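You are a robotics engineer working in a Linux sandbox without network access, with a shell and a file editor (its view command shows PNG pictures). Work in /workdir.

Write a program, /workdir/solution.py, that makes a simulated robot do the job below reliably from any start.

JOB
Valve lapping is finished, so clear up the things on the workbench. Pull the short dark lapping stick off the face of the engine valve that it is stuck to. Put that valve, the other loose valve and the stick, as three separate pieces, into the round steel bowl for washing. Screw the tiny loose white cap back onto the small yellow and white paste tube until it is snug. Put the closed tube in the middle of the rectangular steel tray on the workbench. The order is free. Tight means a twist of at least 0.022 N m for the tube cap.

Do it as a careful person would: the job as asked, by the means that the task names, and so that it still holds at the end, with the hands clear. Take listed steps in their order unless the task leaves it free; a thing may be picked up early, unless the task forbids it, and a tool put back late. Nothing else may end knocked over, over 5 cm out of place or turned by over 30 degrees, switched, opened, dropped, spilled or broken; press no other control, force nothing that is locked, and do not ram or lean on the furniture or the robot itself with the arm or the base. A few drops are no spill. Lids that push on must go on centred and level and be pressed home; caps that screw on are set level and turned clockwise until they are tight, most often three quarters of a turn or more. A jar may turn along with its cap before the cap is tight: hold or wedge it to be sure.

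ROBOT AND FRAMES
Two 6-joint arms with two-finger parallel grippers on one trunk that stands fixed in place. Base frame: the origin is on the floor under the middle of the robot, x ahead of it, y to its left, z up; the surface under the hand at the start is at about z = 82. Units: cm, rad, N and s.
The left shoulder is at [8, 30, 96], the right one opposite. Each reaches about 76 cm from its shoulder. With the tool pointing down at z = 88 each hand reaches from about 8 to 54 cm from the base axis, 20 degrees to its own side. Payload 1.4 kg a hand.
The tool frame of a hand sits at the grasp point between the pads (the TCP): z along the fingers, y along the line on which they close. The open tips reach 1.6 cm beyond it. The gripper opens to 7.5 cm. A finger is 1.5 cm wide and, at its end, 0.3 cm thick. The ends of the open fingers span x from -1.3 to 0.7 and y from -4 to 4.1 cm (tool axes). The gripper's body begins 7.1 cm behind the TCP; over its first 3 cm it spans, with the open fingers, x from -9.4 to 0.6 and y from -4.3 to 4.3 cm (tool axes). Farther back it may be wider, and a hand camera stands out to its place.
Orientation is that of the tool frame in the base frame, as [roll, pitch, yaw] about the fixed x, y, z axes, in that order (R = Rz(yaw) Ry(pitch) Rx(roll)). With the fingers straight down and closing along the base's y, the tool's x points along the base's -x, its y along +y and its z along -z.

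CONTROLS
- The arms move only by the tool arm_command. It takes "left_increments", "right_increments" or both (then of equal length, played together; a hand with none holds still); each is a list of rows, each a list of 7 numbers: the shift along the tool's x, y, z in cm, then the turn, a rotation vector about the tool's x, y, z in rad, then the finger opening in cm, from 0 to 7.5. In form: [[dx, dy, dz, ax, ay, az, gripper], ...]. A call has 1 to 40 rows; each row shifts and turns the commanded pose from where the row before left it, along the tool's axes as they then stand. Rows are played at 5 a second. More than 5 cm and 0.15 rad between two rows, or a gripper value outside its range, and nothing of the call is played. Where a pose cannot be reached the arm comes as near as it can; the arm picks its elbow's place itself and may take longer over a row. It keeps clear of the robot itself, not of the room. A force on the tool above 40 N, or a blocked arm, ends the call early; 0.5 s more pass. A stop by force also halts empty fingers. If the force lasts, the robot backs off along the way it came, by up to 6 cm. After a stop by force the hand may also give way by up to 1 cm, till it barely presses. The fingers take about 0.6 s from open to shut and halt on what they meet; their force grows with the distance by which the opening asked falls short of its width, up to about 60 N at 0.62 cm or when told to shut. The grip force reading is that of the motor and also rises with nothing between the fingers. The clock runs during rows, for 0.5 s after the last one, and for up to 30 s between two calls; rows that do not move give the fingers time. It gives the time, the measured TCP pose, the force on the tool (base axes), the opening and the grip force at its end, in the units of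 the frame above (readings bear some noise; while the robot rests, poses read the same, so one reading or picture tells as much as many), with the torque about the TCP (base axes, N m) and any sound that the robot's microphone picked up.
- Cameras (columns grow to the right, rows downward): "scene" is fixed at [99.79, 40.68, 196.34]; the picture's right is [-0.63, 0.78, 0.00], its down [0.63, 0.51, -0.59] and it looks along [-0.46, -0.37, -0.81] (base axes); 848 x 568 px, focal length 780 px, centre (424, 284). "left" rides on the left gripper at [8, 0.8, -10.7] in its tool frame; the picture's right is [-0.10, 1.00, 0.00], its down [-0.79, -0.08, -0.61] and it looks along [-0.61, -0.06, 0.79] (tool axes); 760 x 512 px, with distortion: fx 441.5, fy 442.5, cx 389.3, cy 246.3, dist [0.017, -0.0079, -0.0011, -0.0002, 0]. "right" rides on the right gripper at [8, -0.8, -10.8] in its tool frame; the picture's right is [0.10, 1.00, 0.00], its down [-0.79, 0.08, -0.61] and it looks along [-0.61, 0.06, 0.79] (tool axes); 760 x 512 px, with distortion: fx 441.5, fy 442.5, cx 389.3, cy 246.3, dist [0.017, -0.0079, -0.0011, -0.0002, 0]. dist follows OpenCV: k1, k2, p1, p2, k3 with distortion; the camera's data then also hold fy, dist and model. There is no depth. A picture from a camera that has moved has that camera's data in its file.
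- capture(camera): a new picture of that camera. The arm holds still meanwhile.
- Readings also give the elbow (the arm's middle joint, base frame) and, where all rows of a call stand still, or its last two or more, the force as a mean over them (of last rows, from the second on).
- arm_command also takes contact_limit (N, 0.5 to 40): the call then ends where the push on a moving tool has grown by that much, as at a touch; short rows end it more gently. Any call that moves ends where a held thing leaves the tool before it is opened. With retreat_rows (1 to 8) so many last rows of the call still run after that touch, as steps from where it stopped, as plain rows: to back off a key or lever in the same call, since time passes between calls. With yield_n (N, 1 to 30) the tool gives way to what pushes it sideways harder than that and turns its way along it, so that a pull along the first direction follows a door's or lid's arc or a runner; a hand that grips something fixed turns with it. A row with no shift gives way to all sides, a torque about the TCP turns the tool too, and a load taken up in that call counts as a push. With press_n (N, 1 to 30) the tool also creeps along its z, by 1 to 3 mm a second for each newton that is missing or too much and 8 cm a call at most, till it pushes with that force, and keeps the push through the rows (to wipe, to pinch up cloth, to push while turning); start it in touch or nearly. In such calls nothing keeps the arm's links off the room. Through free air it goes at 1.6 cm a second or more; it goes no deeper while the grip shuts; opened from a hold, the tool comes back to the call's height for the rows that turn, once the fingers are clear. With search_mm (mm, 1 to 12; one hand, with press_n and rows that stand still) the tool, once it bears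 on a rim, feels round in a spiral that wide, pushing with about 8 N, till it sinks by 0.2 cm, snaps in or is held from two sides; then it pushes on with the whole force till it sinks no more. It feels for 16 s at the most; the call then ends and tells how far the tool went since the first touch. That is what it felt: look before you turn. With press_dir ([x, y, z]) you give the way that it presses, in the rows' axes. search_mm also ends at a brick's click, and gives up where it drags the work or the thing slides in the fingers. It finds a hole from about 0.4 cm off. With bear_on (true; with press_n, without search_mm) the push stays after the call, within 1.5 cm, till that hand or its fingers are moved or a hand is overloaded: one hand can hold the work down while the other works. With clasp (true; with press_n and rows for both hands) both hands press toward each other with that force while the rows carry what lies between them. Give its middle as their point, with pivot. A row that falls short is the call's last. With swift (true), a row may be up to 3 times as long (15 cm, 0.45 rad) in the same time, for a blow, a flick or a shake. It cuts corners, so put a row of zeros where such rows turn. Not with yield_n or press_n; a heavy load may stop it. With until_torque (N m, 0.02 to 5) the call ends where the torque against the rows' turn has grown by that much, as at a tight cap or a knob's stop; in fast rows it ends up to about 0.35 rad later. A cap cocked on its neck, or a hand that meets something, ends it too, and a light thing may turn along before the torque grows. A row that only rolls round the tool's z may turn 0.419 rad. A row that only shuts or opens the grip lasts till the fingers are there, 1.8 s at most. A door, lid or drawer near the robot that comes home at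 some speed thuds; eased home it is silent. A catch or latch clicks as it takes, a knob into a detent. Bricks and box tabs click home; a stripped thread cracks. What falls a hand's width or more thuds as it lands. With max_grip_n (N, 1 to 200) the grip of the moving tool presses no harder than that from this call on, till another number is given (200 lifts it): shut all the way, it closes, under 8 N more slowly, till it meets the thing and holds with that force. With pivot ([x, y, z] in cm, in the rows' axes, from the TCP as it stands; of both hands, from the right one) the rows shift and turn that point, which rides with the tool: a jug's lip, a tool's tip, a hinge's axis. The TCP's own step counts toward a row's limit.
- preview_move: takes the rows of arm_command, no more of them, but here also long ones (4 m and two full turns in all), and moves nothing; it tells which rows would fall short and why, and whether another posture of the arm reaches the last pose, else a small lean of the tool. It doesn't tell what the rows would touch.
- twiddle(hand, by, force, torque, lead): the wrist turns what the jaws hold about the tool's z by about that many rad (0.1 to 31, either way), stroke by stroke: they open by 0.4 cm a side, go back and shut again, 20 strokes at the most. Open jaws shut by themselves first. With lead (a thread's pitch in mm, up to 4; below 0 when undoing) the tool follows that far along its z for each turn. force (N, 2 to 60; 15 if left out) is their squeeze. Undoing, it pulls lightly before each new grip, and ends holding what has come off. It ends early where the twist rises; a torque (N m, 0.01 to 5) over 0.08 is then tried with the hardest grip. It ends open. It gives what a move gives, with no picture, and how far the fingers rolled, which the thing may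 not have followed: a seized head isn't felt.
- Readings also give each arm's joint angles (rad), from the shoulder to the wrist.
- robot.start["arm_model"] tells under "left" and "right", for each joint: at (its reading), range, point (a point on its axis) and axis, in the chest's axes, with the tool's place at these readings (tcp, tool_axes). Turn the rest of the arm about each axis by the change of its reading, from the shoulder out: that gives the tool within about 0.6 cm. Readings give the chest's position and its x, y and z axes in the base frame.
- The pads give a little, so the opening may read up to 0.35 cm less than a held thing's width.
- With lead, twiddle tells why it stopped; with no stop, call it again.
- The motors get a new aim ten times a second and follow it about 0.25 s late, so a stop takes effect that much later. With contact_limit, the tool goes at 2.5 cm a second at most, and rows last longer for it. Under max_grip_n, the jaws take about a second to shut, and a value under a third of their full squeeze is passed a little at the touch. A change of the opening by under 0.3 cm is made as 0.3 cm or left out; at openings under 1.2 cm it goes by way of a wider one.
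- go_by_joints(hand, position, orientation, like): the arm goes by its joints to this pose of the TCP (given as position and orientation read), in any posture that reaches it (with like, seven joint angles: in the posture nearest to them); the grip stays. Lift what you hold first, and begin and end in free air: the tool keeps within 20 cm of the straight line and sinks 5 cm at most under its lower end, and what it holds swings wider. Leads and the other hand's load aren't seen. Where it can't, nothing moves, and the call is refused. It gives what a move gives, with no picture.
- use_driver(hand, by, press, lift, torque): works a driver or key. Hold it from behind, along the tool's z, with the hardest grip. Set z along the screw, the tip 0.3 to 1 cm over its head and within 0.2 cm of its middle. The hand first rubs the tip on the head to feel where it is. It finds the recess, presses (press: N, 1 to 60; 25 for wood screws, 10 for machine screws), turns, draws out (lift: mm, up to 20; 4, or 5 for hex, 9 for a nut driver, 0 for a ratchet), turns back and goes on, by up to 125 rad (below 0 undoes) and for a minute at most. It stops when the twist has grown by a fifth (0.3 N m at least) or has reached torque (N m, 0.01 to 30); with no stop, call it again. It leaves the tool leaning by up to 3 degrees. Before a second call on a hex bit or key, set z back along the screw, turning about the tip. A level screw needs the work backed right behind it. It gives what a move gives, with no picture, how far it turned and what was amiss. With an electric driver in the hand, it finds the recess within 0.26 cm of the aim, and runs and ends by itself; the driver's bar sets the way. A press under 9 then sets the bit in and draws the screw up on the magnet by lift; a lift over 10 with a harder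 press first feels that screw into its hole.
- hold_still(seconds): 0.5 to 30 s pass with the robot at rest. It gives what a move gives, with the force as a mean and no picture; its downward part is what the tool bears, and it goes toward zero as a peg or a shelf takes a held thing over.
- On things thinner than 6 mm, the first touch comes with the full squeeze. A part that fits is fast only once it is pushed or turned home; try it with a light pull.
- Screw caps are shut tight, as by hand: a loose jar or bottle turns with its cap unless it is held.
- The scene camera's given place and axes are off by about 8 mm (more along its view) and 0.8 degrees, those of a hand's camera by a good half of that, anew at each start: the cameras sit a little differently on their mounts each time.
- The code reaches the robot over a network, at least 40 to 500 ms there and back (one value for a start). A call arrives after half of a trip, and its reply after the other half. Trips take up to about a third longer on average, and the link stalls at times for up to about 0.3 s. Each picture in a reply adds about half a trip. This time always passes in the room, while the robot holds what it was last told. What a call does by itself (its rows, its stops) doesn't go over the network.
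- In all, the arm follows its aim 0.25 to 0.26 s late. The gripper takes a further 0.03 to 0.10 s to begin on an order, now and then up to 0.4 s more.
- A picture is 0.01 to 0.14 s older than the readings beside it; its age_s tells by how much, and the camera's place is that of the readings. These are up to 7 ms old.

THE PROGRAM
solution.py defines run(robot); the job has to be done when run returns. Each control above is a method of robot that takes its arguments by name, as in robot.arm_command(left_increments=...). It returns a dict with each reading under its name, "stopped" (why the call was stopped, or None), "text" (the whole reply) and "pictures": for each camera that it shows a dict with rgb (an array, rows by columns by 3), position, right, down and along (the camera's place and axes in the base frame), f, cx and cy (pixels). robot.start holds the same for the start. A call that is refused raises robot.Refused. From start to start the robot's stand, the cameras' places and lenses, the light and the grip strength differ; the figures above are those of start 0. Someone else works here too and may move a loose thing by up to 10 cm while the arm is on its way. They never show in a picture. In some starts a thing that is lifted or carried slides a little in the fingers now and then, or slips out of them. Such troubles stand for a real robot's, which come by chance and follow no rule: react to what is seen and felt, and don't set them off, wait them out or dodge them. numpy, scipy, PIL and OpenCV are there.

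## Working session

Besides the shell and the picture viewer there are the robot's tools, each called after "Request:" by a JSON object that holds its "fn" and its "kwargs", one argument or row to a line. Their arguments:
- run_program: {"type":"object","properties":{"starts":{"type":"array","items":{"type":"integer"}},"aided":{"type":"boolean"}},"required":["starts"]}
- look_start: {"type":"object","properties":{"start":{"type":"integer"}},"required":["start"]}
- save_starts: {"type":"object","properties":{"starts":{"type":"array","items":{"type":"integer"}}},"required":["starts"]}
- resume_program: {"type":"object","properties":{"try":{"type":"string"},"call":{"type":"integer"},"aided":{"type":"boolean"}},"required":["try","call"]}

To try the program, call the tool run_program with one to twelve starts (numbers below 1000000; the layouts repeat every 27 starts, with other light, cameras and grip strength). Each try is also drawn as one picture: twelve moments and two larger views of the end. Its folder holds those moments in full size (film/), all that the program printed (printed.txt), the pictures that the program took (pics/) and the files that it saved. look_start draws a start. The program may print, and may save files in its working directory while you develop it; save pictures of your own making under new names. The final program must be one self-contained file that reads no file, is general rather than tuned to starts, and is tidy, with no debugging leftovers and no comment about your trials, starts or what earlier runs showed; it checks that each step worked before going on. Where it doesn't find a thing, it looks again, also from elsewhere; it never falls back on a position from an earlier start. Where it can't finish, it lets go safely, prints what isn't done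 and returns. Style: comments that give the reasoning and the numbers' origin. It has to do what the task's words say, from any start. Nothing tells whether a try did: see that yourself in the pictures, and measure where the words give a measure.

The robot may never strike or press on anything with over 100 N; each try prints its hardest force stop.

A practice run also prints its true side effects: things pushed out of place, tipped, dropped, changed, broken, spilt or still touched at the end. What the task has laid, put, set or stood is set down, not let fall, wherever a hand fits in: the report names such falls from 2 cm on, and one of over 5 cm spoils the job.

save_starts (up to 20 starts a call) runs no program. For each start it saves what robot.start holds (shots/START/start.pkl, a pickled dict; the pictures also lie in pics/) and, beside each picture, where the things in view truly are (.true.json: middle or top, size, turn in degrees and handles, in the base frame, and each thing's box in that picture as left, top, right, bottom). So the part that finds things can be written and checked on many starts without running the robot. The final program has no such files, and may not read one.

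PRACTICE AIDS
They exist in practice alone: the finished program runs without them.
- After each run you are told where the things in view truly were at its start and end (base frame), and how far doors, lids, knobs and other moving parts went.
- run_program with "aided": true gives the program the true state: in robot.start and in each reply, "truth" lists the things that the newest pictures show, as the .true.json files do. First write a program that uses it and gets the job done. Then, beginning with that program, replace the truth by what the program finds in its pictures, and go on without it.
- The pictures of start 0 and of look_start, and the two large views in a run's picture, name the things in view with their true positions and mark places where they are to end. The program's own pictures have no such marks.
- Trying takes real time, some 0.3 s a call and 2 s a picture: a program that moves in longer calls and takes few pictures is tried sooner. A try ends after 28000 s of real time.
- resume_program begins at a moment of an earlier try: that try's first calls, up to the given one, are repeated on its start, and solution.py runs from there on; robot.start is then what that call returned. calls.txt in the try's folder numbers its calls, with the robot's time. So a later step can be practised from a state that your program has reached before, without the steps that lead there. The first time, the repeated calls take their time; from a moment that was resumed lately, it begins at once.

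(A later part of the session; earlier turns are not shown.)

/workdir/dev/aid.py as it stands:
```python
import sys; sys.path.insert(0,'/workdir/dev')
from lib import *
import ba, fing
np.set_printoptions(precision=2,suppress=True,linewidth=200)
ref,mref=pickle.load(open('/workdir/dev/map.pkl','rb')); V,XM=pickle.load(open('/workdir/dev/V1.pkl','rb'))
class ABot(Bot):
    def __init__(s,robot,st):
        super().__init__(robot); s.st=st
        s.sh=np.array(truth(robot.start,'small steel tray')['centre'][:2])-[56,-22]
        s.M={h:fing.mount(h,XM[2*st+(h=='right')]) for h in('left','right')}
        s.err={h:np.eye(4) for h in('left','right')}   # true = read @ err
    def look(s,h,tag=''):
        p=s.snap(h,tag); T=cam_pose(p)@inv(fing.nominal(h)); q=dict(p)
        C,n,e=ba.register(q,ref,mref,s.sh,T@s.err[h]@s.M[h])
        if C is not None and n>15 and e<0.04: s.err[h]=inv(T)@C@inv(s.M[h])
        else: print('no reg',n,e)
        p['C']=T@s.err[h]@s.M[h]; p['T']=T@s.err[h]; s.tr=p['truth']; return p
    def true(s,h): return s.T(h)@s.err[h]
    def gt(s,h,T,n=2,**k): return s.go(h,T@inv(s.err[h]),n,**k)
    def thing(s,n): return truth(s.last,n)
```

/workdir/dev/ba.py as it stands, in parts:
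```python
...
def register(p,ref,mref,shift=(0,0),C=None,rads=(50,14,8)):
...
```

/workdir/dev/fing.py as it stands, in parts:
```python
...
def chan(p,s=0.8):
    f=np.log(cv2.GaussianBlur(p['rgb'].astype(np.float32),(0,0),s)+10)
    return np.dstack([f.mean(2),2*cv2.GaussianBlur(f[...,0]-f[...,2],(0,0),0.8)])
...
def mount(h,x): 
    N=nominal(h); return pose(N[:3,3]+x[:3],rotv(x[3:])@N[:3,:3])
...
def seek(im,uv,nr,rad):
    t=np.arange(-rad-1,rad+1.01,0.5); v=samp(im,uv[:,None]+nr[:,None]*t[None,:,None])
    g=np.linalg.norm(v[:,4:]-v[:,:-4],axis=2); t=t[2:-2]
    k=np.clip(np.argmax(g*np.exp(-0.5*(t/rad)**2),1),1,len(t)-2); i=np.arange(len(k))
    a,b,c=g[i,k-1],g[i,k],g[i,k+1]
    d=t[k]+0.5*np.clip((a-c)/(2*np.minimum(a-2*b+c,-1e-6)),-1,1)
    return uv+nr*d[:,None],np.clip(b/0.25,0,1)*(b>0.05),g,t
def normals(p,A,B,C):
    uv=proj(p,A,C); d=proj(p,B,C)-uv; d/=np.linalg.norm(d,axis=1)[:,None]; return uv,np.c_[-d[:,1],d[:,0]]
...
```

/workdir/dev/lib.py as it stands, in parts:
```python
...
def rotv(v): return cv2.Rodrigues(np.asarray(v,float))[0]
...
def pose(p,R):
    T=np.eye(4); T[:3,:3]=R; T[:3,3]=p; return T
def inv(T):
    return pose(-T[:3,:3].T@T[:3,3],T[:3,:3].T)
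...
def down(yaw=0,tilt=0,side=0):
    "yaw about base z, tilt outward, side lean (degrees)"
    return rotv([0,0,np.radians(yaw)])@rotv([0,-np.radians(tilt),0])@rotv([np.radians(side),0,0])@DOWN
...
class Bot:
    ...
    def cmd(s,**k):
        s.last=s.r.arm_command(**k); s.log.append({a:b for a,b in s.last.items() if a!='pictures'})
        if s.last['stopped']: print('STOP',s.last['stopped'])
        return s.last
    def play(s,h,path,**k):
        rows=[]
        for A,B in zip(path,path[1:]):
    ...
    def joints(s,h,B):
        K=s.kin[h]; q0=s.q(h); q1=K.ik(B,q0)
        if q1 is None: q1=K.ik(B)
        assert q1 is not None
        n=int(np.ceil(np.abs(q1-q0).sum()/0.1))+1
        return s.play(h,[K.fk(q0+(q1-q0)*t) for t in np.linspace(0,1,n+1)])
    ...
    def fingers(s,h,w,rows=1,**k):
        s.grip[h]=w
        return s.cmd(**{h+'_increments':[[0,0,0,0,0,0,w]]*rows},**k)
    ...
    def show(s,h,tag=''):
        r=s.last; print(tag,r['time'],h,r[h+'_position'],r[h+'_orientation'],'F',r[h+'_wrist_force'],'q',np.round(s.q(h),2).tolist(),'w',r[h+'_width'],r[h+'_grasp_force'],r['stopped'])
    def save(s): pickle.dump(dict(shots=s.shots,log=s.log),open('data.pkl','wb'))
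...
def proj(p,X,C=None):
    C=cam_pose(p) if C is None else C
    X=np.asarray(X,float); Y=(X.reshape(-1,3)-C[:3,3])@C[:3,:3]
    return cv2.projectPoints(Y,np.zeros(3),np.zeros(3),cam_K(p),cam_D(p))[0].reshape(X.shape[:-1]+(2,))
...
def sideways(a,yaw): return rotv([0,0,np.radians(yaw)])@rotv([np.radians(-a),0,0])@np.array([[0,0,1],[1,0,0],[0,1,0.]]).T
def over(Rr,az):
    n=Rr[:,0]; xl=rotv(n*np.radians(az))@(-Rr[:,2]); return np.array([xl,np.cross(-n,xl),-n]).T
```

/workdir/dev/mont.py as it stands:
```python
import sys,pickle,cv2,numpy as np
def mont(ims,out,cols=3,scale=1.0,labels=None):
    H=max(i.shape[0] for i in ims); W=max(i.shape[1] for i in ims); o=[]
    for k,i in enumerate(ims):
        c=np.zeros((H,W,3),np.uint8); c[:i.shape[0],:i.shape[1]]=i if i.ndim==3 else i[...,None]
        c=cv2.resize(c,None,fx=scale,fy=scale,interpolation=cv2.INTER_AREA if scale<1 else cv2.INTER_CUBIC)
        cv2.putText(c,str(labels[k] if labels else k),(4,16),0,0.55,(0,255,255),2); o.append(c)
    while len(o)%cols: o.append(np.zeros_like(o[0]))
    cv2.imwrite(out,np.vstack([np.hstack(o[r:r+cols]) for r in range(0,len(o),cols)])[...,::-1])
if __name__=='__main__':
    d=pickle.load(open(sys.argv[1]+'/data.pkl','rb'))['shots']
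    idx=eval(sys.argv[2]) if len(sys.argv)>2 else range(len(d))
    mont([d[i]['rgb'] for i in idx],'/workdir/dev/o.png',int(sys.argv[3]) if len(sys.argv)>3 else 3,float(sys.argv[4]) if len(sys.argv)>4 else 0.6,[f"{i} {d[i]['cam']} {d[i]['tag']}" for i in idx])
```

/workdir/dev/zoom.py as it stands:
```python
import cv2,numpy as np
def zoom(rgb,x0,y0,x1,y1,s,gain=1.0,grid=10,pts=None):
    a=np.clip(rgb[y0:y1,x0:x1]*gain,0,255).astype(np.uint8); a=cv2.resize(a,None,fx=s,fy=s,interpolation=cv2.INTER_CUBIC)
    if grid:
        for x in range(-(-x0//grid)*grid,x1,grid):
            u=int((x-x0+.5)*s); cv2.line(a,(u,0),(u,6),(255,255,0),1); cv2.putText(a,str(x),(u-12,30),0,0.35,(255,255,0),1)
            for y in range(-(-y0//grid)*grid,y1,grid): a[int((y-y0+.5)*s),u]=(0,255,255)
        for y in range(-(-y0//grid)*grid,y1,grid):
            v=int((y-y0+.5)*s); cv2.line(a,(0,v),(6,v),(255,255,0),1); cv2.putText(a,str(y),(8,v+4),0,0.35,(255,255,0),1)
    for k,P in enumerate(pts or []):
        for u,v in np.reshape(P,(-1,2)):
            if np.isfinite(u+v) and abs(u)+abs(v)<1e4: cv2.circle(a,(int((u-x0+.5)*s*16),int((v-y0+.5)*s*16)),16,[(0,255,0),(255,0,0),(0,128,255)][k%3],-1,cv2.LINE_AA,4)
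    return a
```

View /workdir/dev/o.png

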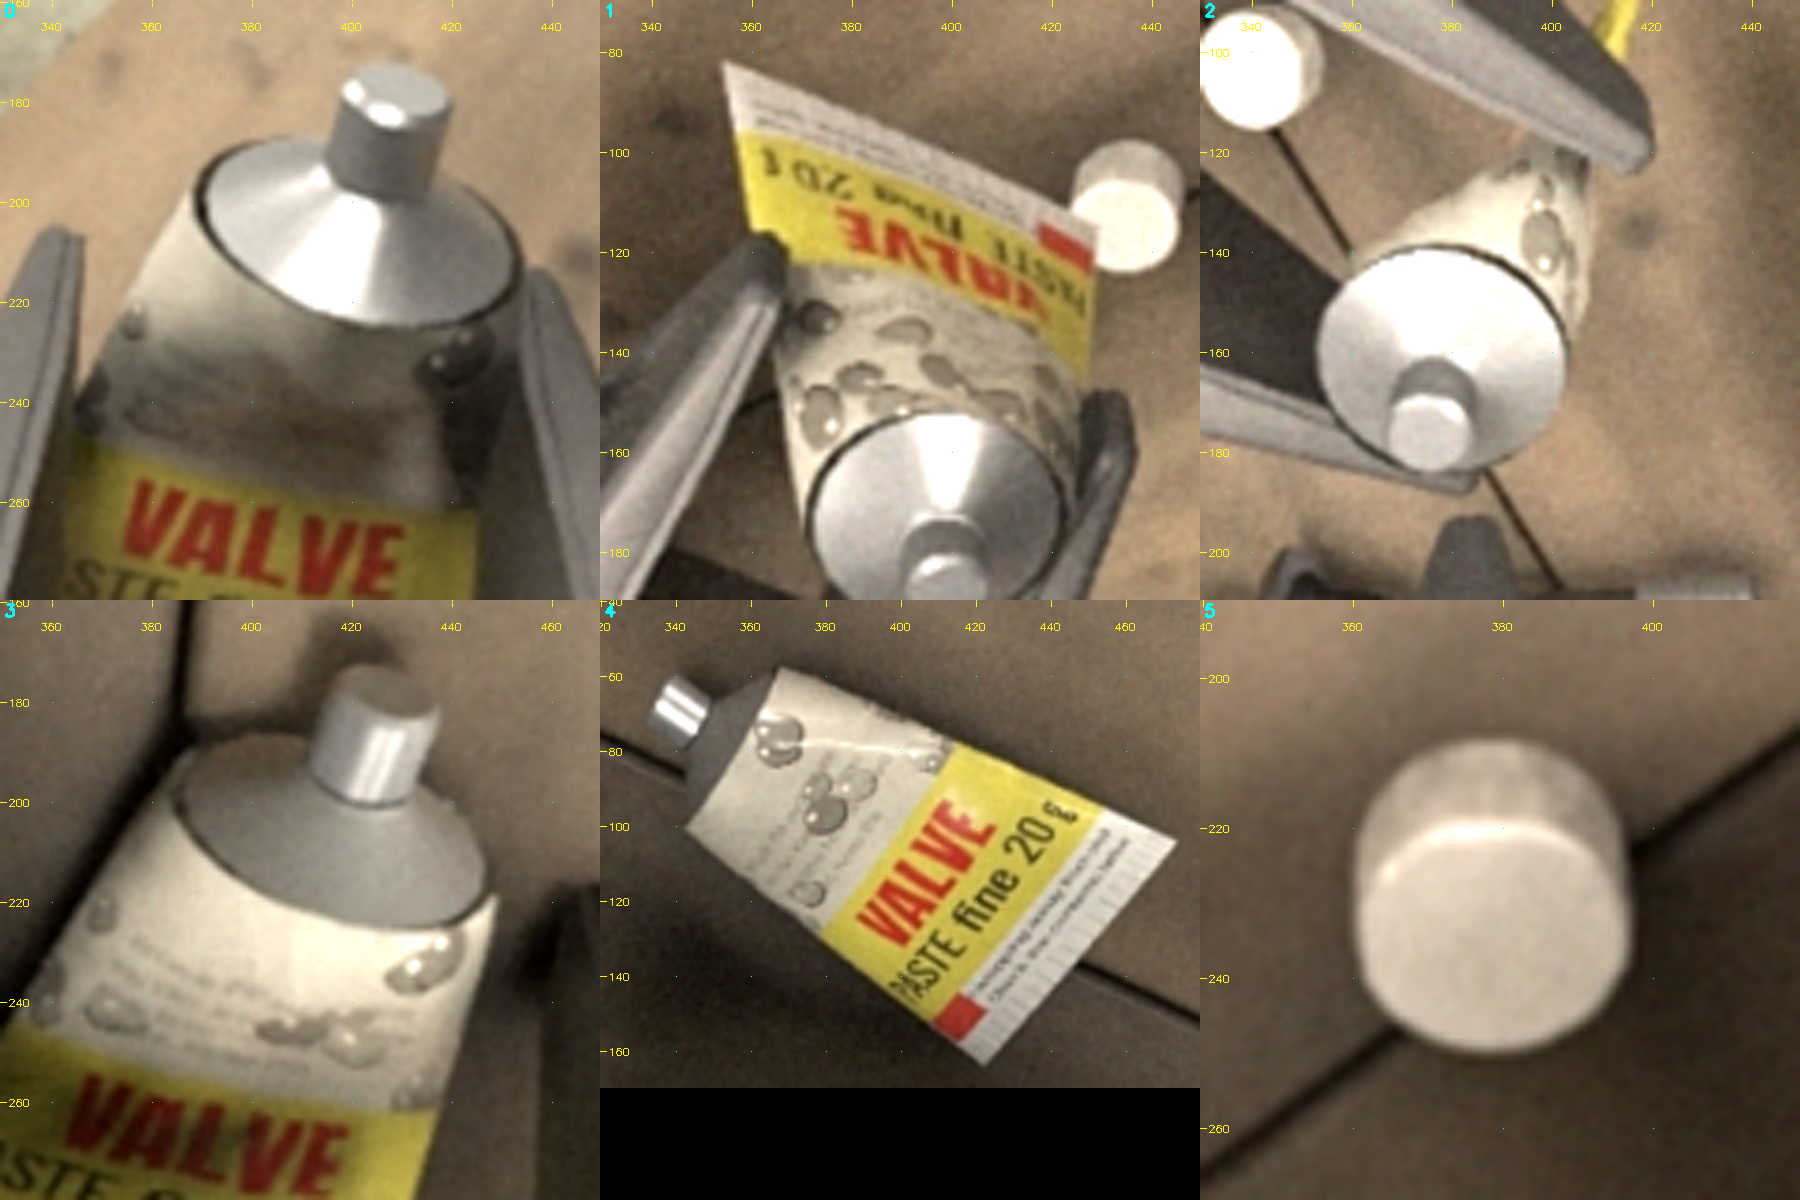

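```bash
cd /workdir; cat > dev/shape.py <<'EOF'
import sys; sys.path.insert(0,'/workdir/dev')
from lib import *
from fing import chan, samp, seek, normals
from scipy.optimize import least_squares
def app(T,X): return X@T[:3,:3].T+T[:3,3]
# a shape: rows (s, half width, half thickness, ring is an edge), s rising
def inside(S,X,shrink=0.02):
    a=np.interp(X[...,0],S[:,0],S[:,1])-shrink; b=np.interp(X[...,0],S[:,0],S[:,2])-shrink
    return (X[...,0]>S[0,0]+shrink)&(X[...,0]<S[-1,0]-shrink)&((X[...,1]/a)**2+(X[...,2]/np.maximum(b,1e-3))**2<1)
def in_fingers(X,w):
    x,y,z=X[...,0],np.abs(X[...,1])-w/2,X[...,2]
    f=(z<1.7)&(x<0.7)&(x>-0.7-0.85*(1.6-z))&(y>-0.06)&(y<np.interp(z,[-4.5,-1,1.6],[2.3,0.85,0.35]))
    return f|((z<-6.1)&(x<0.7)&(x>-9.4)&(np.abs(X[...,1])<5))
def surf(S,s,ph):
    return np.stack([s+0*ph,np.interp(s,S[:,0],S[:,1])*np.cos(ph),np.interp(s,S[:,0],S[:,2])*np.sin(ph)],-1)
def contour(S,eye,gap=0.15):
    "returns (s, phi, is_ring) of outline points seen from eye (shape frame)"
    out=[]; ph=np.linspace(0,2*np.pi,73)
    for (s0,a0,b0,_),(s1,a1,b1,_) in zip(S,S[1:]):
        n=max(1,int((s1-s0)/gap)); s=(s0+(s1-s0)*(np.arange(n)+.5)/n)[:,None]
        P=surf(S,s,ph); N=np.cross(surf(S,s,ph+1e-3)-P,surf(S,s+1e-4,ph)-P); d=(N*(P-eye)).sum(-1)
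        i,j=np.nonzero(d[:,:-1]*d[:,1:]<0)
        out.append(np.c_[s[i,0],ph[j]+ph[1]*d[i,j]/(d[i,j]-d[i,j+1]),np.zeros(len(i))])
    for s,a,b,e in S:
        if e:
            n=max(10,int(np.pi*(a+b)/gap)); out.append(np.c_[np.full(n,s),(np.arange(n)+.5)*2*np.pi/n,np.ones(n)])
    return np.vstack(out)
STEPS=np.r_[np.arange(0.05,1,0.05),np.arange(1,12,0.15)]
def visible(S,T,eye,hide=(),gap=0.15):
    e=app(inv(T),eye); c=contour(S,e,gap); P=surf(S,c[:,0],c[:,1]); d=e-P; d/=np.linalg.norm(d,axis=1)[:,None]
    ray=P[:,None]+d[:,None]*STEPS[:,None]; bad=inside(S,ray).any(1); W=app(T,ray)
    for f in hide: bad|=f(W).any(1)
    return c[~bad]
def pts(S,c): return surf(S,c[:,0],c[:,1]),surf(S,c[:,0]+1e-3*(1-c[:,2]),c[:,1]+1e-2*c[:,2])
def nudge(T,x): return T@pose(x[:3],rotv(x[3:6]))
def fitshape(mk,z0,views,prior,rads=(8,5,3,2),gap=0.15):
    "mk(z,k)->(S,T) for view k; views: (pic,C,hide)"
    z=np.array(z0,float); ims=[chan(v[0]) for v in views]
    for rad in rads:
        obs=[]
        for k,((p,C,hide),im) in enumerate(zip(views,ims)):
            S,T=mk(z,k); c=visible(S,T,C[:3,3],hide,gap); A,B=pts(S,c); uv,nr=normals(p,app(T,A),app(T,B),C)
            ok=np.isfinite(nr).all(1)&(uv>3).all(1)&(uv<np.array(im.shape[1::-1])-4).all(1); c,uv,nr=c[ok],uv[ok],nr[ok]
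            e,wt,_,_=seek(im,uv,nr,rad); u=np.interp(c[:,0],S[:,0],np.arange(len(S))); obs.append((u,c,e,nr,wt))
        def f(z):
            r=[]
            for k,((p,C,_),(u,c,e,nr,wt)) in enumerate(zip(views,obs)):
                S,T=mk(z,k); r.append(((proj(p,app(T,surf(S,np.interp(u,np.arange(len(S)),S[:,0]),c[:,1])),C)-e)*nr).sum(1)*wt)
            return np.concatenate(r+[prior(z)])
        s=least_squares(f,z,loss='cauchy',f_scale=max(0.5,rad/4),x_scale='jac',max_nfev=30); z=s.x
    return z,np.median(np.abs(s.fun[:sum(len(o[0]) for o in obs)]))
def overlay(p,C,things,hide=(),size=560,gain=1.3,pad=12,gap=0.15):
    from zoom import zoom
    U=[proj(p,app(T,pts(S,visible(S,T,C[:3,3],hide,gap))[0]),C) for S,T in things]; a=np.vstack(U); c=(a.min(0)+a.max(0))/2; r=int(min(250,(a.max(0)-a.min(0)).max()/2+pad))
    H,W=p['rgb'].shape[:2]; x=int(np.clip(c[0]-r,0,W-2*r)); y=int(np.clip(c[1]-r,0,H-2*r))
    return zoom(p['rgb'],x,y,x+2*r,y+2*r,size/(2*r),gain,0,U)
def lying(x,y,z,yaw,pitch,roll=0): return pose([x,y,z],rotv([0,0,yaw])@rotv([0,-pitch,0])@rotv([roll,0,0]))
EOF
cat > dev/t7.py <<'EOF'
import sys; sys.path.insert(0,'/workdir/dev')
from shape import *
import ba
from mont import mont
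np.set_printoptions(precision=3,suppress=True,linewidth=200)
ref,mref=pickle.load(open('dev/map.pkl','rb'))
d=pickle.load(open('runs/007_start5/data.pkl','rb'))['shots']; e=pickle.load(open('runs/004_start0/data.pkl','rb'))['shots']
V,XM=pickle.load(open('dev/V1.pkl','rb')); import fing
if not os.path.exists('dev/e4.pkl'):
    for p in e[:24]:
        p['C']=ba.register(dict(p),ref,mref,(0,0))[0]; p['T']=p['C']@inv(fing.mount(p['cam'],XM[int(p['cam']=='right')]))
    pickle.dump(e,open('dev/e4.pkl','wb'))
e=pickle.load(open('dev/e4.pkl','rb'))
def view(p):
    Ti=inv(p['T']); w=p['state'][p['cam']+'_width']; return (p,p['C'],[lambda X:in_fingers(app(Ti,X),w)])
def tube(z):
    L,y1,y0,sh,nz,rn,rs,wc,w1,t1,w0,t0=z
    return np.array([[-L,wc,.04,1],[-y1,w1,t1,1],[-y0,w0,t0,1],[-sh,rs,rs,1],[-nz,rn,rn,1],[0,rn,rn,1]])
vs=[view(p) for p in(e[15],e[16],d[1],d[2],d[3],d[4])]
z0=np.array([39.5,-19.1,82.95,np.radians(-100),0.05,0, 6.2,5.2,3.3,1.05,.55,.31,.95,1.95,1.75,.25,1.4,.6])
mk=lambda z,k:(tube(z[6:]),lying(*z[:6]))
z,er=fitshape(mk,z0,vs,lambda z:np.r_[z[5]*5,(z-z0)[6:]*100],(12,8)); z,er=fitshape(mk,z,vs,lambda z:np.r_[z[5]*5,(z-z0)[6:]*2],(6,4,3,2)); print('tube',z,er)
ims=[overlay(v[0],v[1],[mk(z,0)],v[2],440) for v in vs[1::2]]
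def cap(z): return np.array([[-z[0],z[1],z[1],1],[0,z[2],z[2],1]])
vs=[view(p) for p in(e[3],e[4],e[5],e[6],e[7],e[8],e[9],d[10])]
mk=lambda z,k:(cap(z[3:]),lying(*z[:3],0,np.pi/2))
z,er=fitshape(mk,[40,0,82.9,.9,.7,.7],vs,lambda z:np.zeros(1),(6,4,3,2)); print('cap',z,er)
ims+=[overlay(v[0],v[1],[mk(z,0)],v[2],440) for v in vs[3:4]]
def valve(z):
    L,rs,rh,t,s1,r1,s2=z
    return np.array([[0,rh,rh,1],[t,rh,rh,0],[s1,r1,r1,0],[s2,rs,rs,0],[L,rs,rs,1]])
vs=[view(p) for p in(e[0],e[1],e[2],e[3],e[12],d[10])]
z0=np.array([42.6,11.8,83.05,np.radians(85),-0.12,6.8,.25,1.05,.15,.55,.42,1.2]); mk=lambda z,k:(valve(z[5:]),lying(*z[:5]))
z,er=fitshape(mk,z0,vs,lambda z:(z-z0)[5:]*100,(20,12,8)); z,er=fitshape(mk,z,vs,lambda z:(z-z0)[5:]*3,(6,4,3,2)); print('exhaust',z,er)
ims+=[overlay(v[0],v[1],[mk(z,0)],v[2],440) for v in vs[3:5]]
def pair(z):
    L,rs,rh,t,s1,r1,s2, Ls,rf,f1,rr,c1,rc,c2,rc2,rc3=z
    return np.array([[-Ls,rf,rf,1],[-f1,rf,rf,1],[-f1+.01,rr,rr,0],[-c1,rr,rr,0],[-c1+.01,rc,rc,0],[-c2,rc2,rc2,0],[-.02,rc3,rc3,0],[0,rh,rh,1],[t,rh,rh,0],[s1,r1,r1,0],[s2,rs,rs,0],[L,rs,rs,1]])
vs=[view(p) for p in(e[1],e[2],e[3],e[4],e[6],e[8],e[12])]
z0=np.array([43.85,6.8,83.2,np.radians(-25),0.09,6.8,.25,1.25,.15,.6,.45,1.3, 6.6,.58,5.1,.42,1.3,.5,.4,.62,.9]); mk=lambda z,k:(pair(z[5:]),lying(*z[:5]))
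z,er=fitshape(mk,z0,vs,lambda z:(z-z0)[5:]*100,(12,8)); z,er=fitshape(mk,z,vs,lambda z:(z-z0)[5:]*3,(6,4,3,2)); print('pair',z,er)
ims+=[overlay(v[0],v[1],[mk(z,0)],v[2],440) for v in (vs[3],vs[6])]
mont(ims,'dev/o.png',4)
EOF
time python3 dev/t7.py
```

```text
tube [ 39.16  -19.14   82.991  -1.749   0.153   0.008   6.242   5.397   3.163   0.91    0.515   0.31    1.033   1.988   1.867   0.877   1.542   0.342] 0.39658411548792655
cap [39.664  0.019 82.884  0.824  0.733  0.745] 0.18125250415276045
exhaust [42.461 11.952 82.972  1.513 -0.193  6.835  0.182  1.064  0.072  0.571  0.419  1.256] 0.34786970345382906
pair [43.455  6.909 83.352 -0.431  0.06   6.756  0.244  1.239  0.116  0.579  0.348  1.273  6.49   0.202  5.003  0.114  1.292  0.45   0.394  0.612  0.939] 0.3907819103110943
real	0m13.855s
user	0m16.800s
sys	0m0.427s
```

View /workdir/dev/o.png

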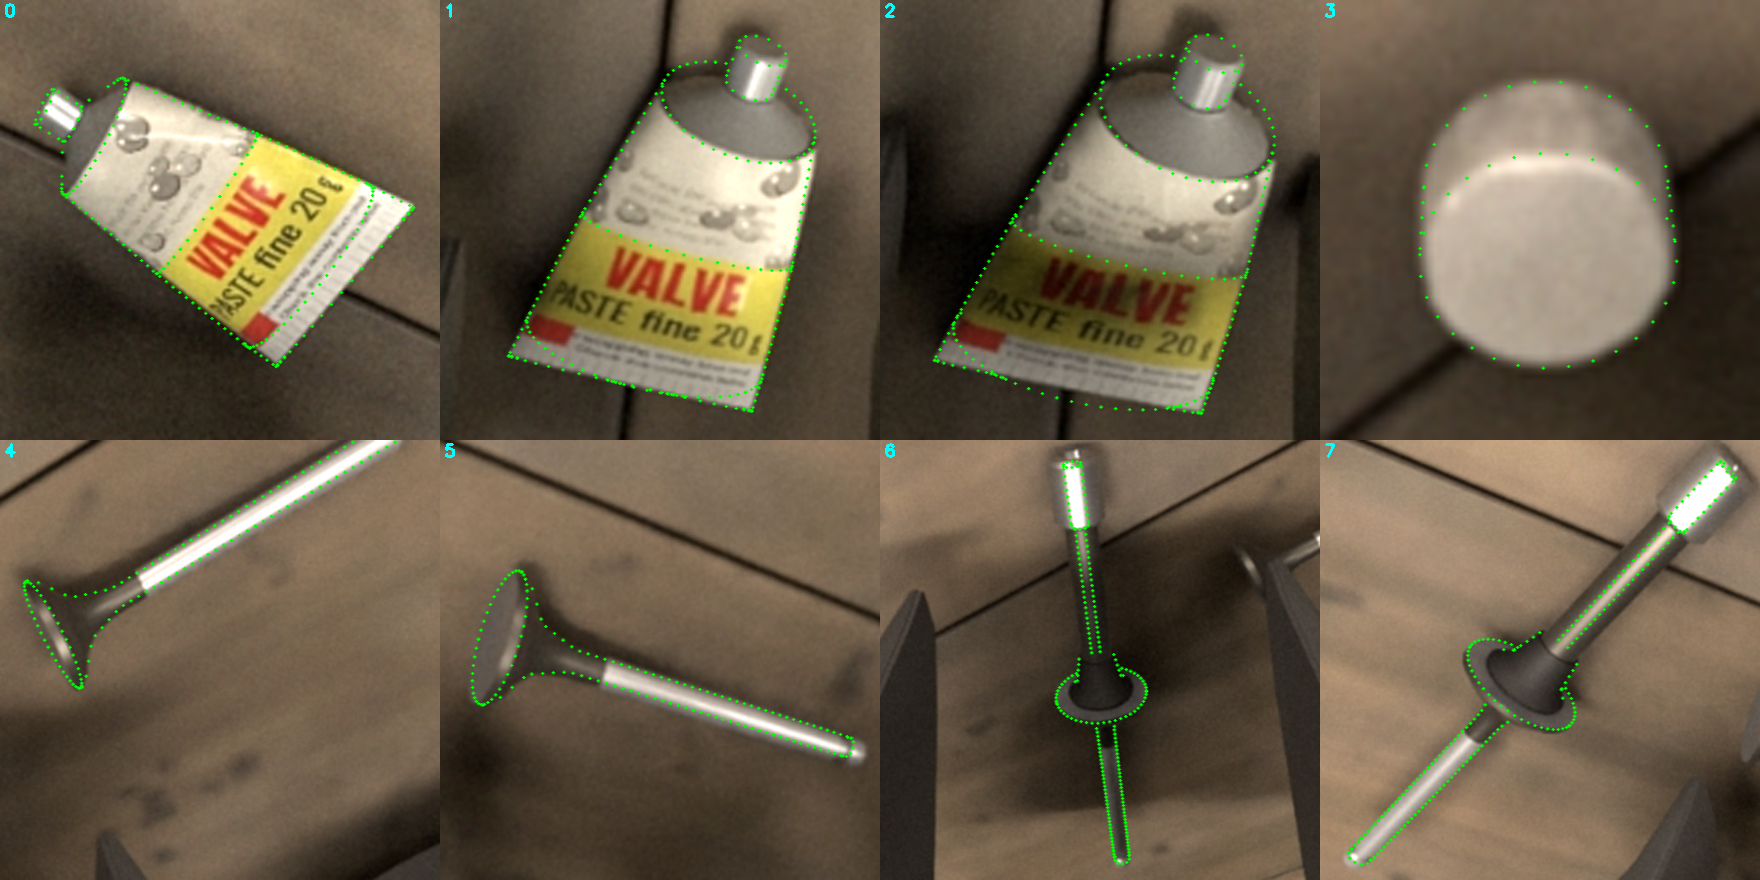

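```bash
cd /workdir
cat > dev/t8.py <<'EOF'
import sys; sys.path.insert(0,'/workdir/dev')
from lib import *
from mont import mont
e=pickle.load(open('dev/e4.pkl','rb'))
def rb(rgb):
    f=np.log(cv2.GaussianBlur(rgb.astype(np.float32),(0,0),1)+4); c=f[...,0]-f[...,2]
    return np.dstack([np.clip((c-np.median(c))*400+170,0,255).astype(np.uint8)]*3)
ims=[rb(e[i]['rgb']) for i in(4,12)]
for st in(6,7,0,18):
    p=pickle.load(open(f'shots/{st}/start.pkl','rb'))['pictures']['scene']; ims.append(cv2.resize(rb(p['rgb'])[150:406,260:640],None,fx=2,fy=2))
mont(ims,'dev/o.png',3,0.75)
EOF
python3 dev/t8.py
```

```text
(no output)
```

View /workdir/dev/o.png

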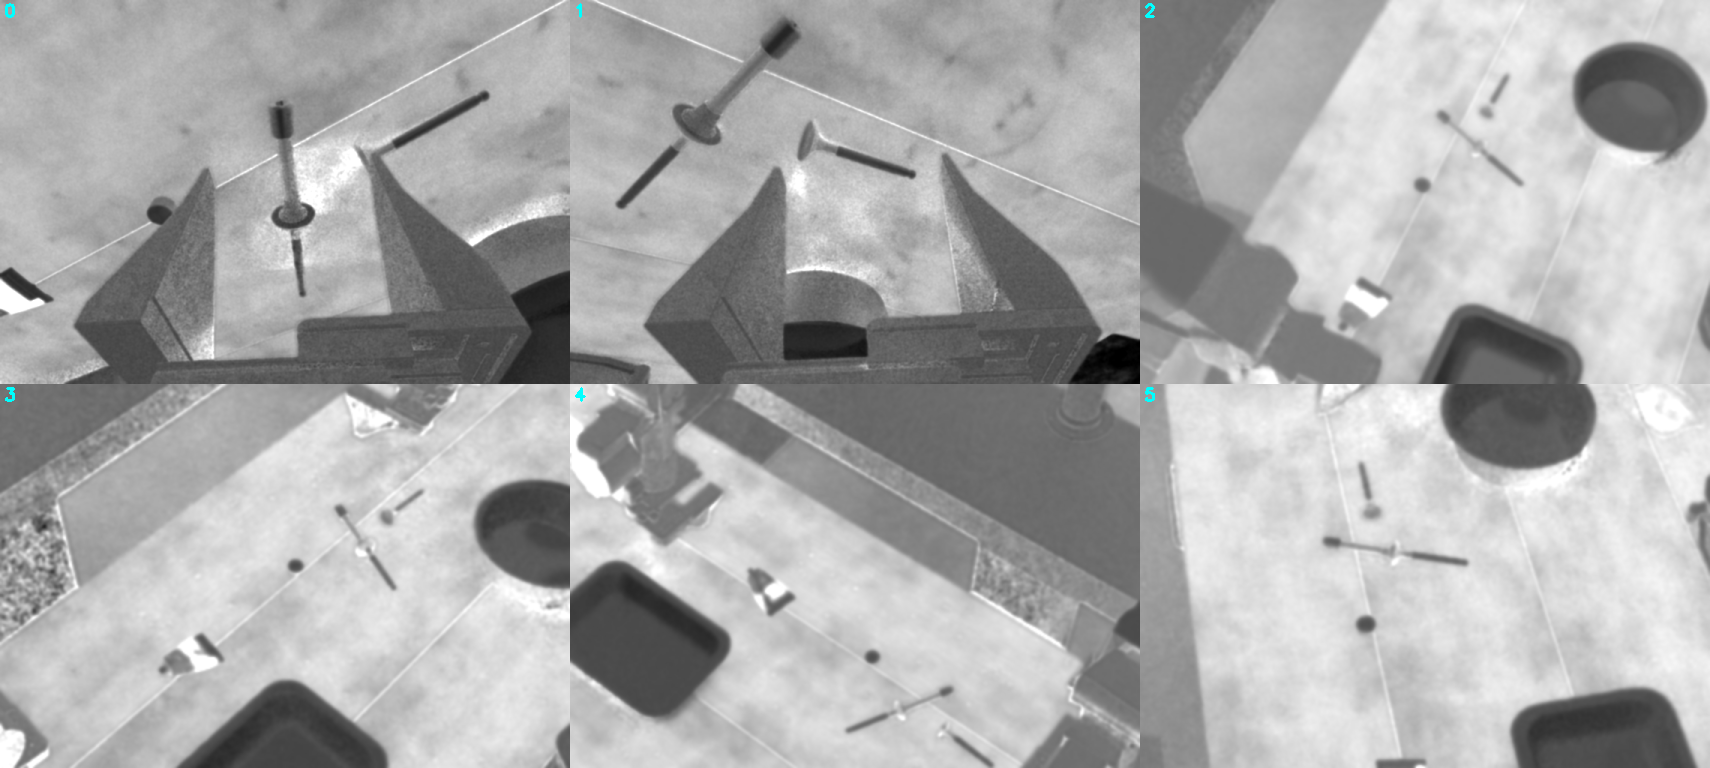

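```bash
cd /workdir
python3 - <<'EOF'
import re
s=open('/workdir/dev/lib.py').read()
s=s.replace("        if s.last['stopped']: print('STOP',s.last['stopped'])\n","        if s.last['stopped']: print('STOP',s.last['stopped'])\n        for a,b in s.last.items():\n            if 'reach' in a: print(a,b)\n")
open('/workdir/dev/lib.py','w').write(s)
s=open('/workdir/dev/aid.py').read()
s=s.replace("-[56,-22]\n","-[56,-22]+[0.34,0]\n")
open('/workdir/dev/aid.py','w').write(s)
EOF
cat > solution.py <<'EOF'
import sys; sys.path.insert(0,'/workdir/dev')
from aid import *
def run(robot):
    b=ABot(robot,5)
    try:
        h='left'; b.grip[h]=3.5
        for z in(91,87,85):
            c=np.array(b.thing('tube cap')['centre']); R=down(-35)
            b.gt(h,pose([*c[:2],z],R)); b.look(h)
        b.gt(h,pose([*c[:2],83.9],R),3); b.look(h); print(b.true(h)); b.show(h)
        b.fingers(h,0,6,max_grip_n=10); b.show(h); b.look(h,'grip'); print(b.thing('tube cap'))
        b.gt(h,pose([*c[:2],92],R),1); b.look(h,'lift'); b.show(h); print(b.thing('tube cap'))
        b.gt(h,pose([34,22,100],R),1)
        h='right'; b.grip[h]=5
        for z in(91,87,85):
            t=b.thing('valve paste tube'); c=np.array(t['centre']); R=down(80); g=c+R[:,0]*1.3
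            b.gt(h,pose([*g[:2],z],R)); b.look(h)
        b.gt(h,pose([*g[:2],83.8],R),3); b.look(h); print(b.true(h)); b.show(h)
        b.fingers(h,0,6,max_grip_n=20); b.show(h); b.look(h,'grip'); print(b.thing('valve paste tube'))
        b.gt(h,pose([*g[:2],92],R),1); b.look(h,'lift'); b.show(h); print(b.thing('valve paste tube'))
        Rr=sideways(20,30); P=np.array([34,2,94.]); n=Rr[:,0]
        b.joints('right',pose(P,Rr)); b.gt('right',pose(P,Rr)); b.look('right'); b.gt('right',pose(P,Rr)); b.look('right')
        P=P+Rr[:,2]*0.9
        for d,az in [(8,-150),(5,-180),(5,-150),(5,-120),(5,-90),(5,-60),(5,-120)]:
            b.gt('left',pose(P+n*d,over(Rr,az))); b.show('left'); b.look('left',f'{d} {az}'); b.look('right',f'{d} {az}')
        print(b.thing('tube cap'),b.thing('valve paste tube'))
    finally: b.save()
EOF
```

```text
(no output)
```

Request:
{"fn": "run_program", "kwargs": {
  "starts": [5],
  "aided": true
}}

```text
start 5: the program ran to its end; ended at 90 s after 71 calls; force stops 0; side effects: crate paste tube is still touched; crate paste tube/cap is still touched; picture: runs/008_start5/film.png
truly, at the start (base frame, cm): intake valve middle [46.9, 5.4, 83.5], turned -90.0 degrees; steel wash bowl middle [58.0, 18.0, 85.0], turned -90.0 degrees; exhaust valve middle [42.9, 15.2, 82.6], turned 148.0 degrees; lapping stick middle [40.9, 8.2, 82.9], turned -90.0 degrees; valve paste tube middle [40.0, -16.1, 82.9], turned 90.0 degrees; small steel tray middle [56.0, -22.0, 84.0], turned -90.0 degrees; wire brush middle [37.4, -48.6, 82.8], turned -90.0 degrees; paint brush middle [60.0, -48.0, 82.7], turned -70.0 degrees; tube cap middle [40.0, 0.0, 82.4], turned -90.0 degrees; cotton rag middle [62.8, 57.6, 82.1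], its own corners [[52.0, 68.3, 82.2], [52.1, 46.7, 82.2], [73.9, 46.8, 82.1], [73.5, 68.8, 82.2]], 98% lying open
truly, at the end (base frame, cm): intake valve middle [46.9, 5.4, 83.5], turned -90.0 degrees; steel wash bowl middle [58.0, 18.0, 85.0], turned -90.0 degrees; exhaust valve middle [42.9, 15.2, 82.6], turned 148.0 degrees; lapping stick middle [40.9, 8.2, 82.9], turned -90.0 degrees; valve paste tube middle [33.9, 2.5, 92.7], turned -60.0 degrees; small steel tray middle [56.0, -22.0, 84.0], turned -90.0 degrees; tube cap middle [32.7, 4.0, 97.1], turned -54.0 degrees
truly, parts that move: right workbench drawer slides from 0 (shut) to 320 (open) mm: 0 at the start, 0 to 0 on the way, 0 at the end; left workbench drawer slides from 0 (shut) to 320 (open) mm: 0 at the start, 0 to 0 on the way, 0 at the end
ame': 'tube cap', 'centre': [40.0, 0.1, 82.5], 'size': [1.5, 1.4, 0.9], 'yaw': -90.0, 'tilt': 0, 'foot_top_z': [82.0, 82.9]}
left hand out of reach, approached as far as the arm can row 4 (row 4: joint 4 at its end (1 is at the shoulder); short by 1.8 cm and 0.0 rad)
 18.9 left [39.97, -0.62, 91.14] [-3.14, 0.037, 2.492] F [-4.7, 4.7, -0.5] q [0.73, 1.04, 0.54, 1.53, 1.57, 0.08] w 1.41 11.9 None
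{'name': 'tube cap', 'centre': [40.1, -0.2, 89.8], 'size': [1.5, 1.4, 0.9], 'yaw': -90.0, 'tilt': 1, 'foot_top_z': [89.3, 90.2]}
[[ -0.17  -0.99   0.01  39.83]
 [ -0.99   0.17   0.   -17.33]
 [ -0.01  -0.01  -1.    83.84]
 [  0.     0.     0.     1.  ]]
 35.9 right [39.96, -17.0, 83.53] [3.122, 0.005, -1.699] F [1.0, 0.3, 3.3] q [0.46, 0.56, 1.68, 0.91, 1.56, -0.98] w 5.02 0.1 None
 40.1 right [40.03, -16.9, 83.52] [3.124, 0.002, -1.697] F [0.7, 0.2, 2.1] q [0.46, 0.57, 1.68, 0.91, 1.56, -0.98] w 2.74 16.1 None
{'name': 'valve paste tube', 'centre': [40.1, -16.1, 82.9], 'size': [1.9, 3.9, 6.2], 'yaw': 94.0, 'tilt': 88, 'foot_top_z': [81.8, 84.0]}
 42.4 right [39.51, -17.27, 90.51] [3.084, -0.024, -1.696] F [-0.8, -0.1, -2.4] q [0.46, 0.51, 1.49, 1.2, 1.56, -0.98] w 2.74 16.2 None
{'name': 'valve paste tube', 'centre': [39.5, -16.4, 89.7], 'size': [1.9, 3.9, 6.2], 'yaw': 60.0, 'tilt': 86, 'foot_top_z': [88.5, 91.0]}
 61.2 left [32.39, 4.52, 101.24] [-2.965, 0.323, 2.608] F [-2.1, 1.8, -2.2] q [0.7, 0.21, 1.47, 1.12, 1.45, 0.15] w 1.41 12.6 None
 65.7 left [32.6, 3.61, 98.3] [3.131, 0.363, 2.059] F [0.0, 0.0, 0.9] q [0.77, 0.23, 1.56, 1.01, 1.47, -0.29] w 1.41 12.0 None
 69.9 left [33.31, 3.8, 98.09] [-2.979, 0.307, 2.611] F [0.0, -0.9, -2.0] q [0.7, 0.27, 1.52, 1.03, 1.46, 0.16] w 1.41 11.8 None
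 74.2 left [33.41, 4.04, 98.43] [-2.837, 0.19, -3.138] F [5.4, -4.4, 2.9] q [0.63, 0.22, 1.58, 1.0, 1.44, 0.63] w 1.41 11.9 None
 78.6 left [33.14, 4.13, 98.45] [-2.779, 0.016, -2.64] F [0.8, -2.0, 0.8] q [0.59, 0.15, 1.7, 0.96, 1.42, 1.11] w 1.41 12.2 None
 82.9 left [33.42, 4.05, 98.39] [-2.817, -0.164, -2.148] F [3.0, -2.8, 1.2] q [0.57, 0.09, 1.81, 0.92, 1.41, 1.62] w 1.41 11.1 None
 88.5 left [32.46, 3.9, 98.41] [-2.822, 0.174, 3.135] F [-3.2, 3.2, -2.0] q [0.64, 0.21, 1.61, 1.0, 1.41, 0.63] w 1.41 11.8 None
{'name': 'tube cap', 'centre': [32.7, 4.0, 97.1], 'size': [1.5, 1.4, 0.9], 'yaw': -54.0, 'tilt': 20, 'foot_top_z': [96.4, 97.8]} {'name': 'valve paste tube', 'centre': [33.9, 2.5, 92.7], 'size': [1.9, 3.9, 6.2], 'yaw': -60.0, 'tilt': 17, 'foot_top_z': [89.4, 95.9]}
```

```bash
cd /workdir; tail -3 runs/008_start5/calls.txt; python3 -c "
import sys; sys.path.insert(0,'dev')
from zoom import *; from mont import mont; import pickle
d=pickle.load(open('runs/008_start5/data.pkl','rb'))['shots']
print([(i,p['cam'],p['tag']) for i,p in enumerate(d)])
idx=[3,4,16,17,18,19,20,21,22,23,24,25]
mont([zoom(d[i]['rgb'],300,80,480,280,2.4,1.6,0) if d[i]['cam']=='left' else zoom(d[i]['rgb'],300,60,480,260,2.4,1.6,0) for i in idx],'dev/o.png',4,1,[d[i]['cam']+d[i]['tag'] for i in idx])
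"
```

```text
69 88.5 s arm_command
70 88.7 s capture
71 89.4 s capture
[(0, 'left', ''), (1, 'left', ''), (2, 'left', ''), (3, 'left', ''), (4, 'left', 'grip'), (5, 'left', 'lift'), (6, 'right', ''), (7, 'right', ''), (8, 'right', ''), (9, 'right', ''), (10, 'right', 'grip'), (11, 'right', 'lift'), (12, 'right', ''), (13, 'right', ''), (14, 'left', '8 -150'), (15, 'right', '8 -150'), (16, 'left', '5 -180'), (17, 'right', '5 -180'), (18, 'left', '5 -150'), (19, 'right', '5 -150'), (20, 'left', '5 -120'), (21, 'right', '5 -120'), (22, 'left', '5 -90'), (23, 'right', '5 -90'), (24, 'left', '5 -60'), (25, 'right', '5 -60'), (26, 'left', '5 -120'), (27, 'right', '5 -120')]
```

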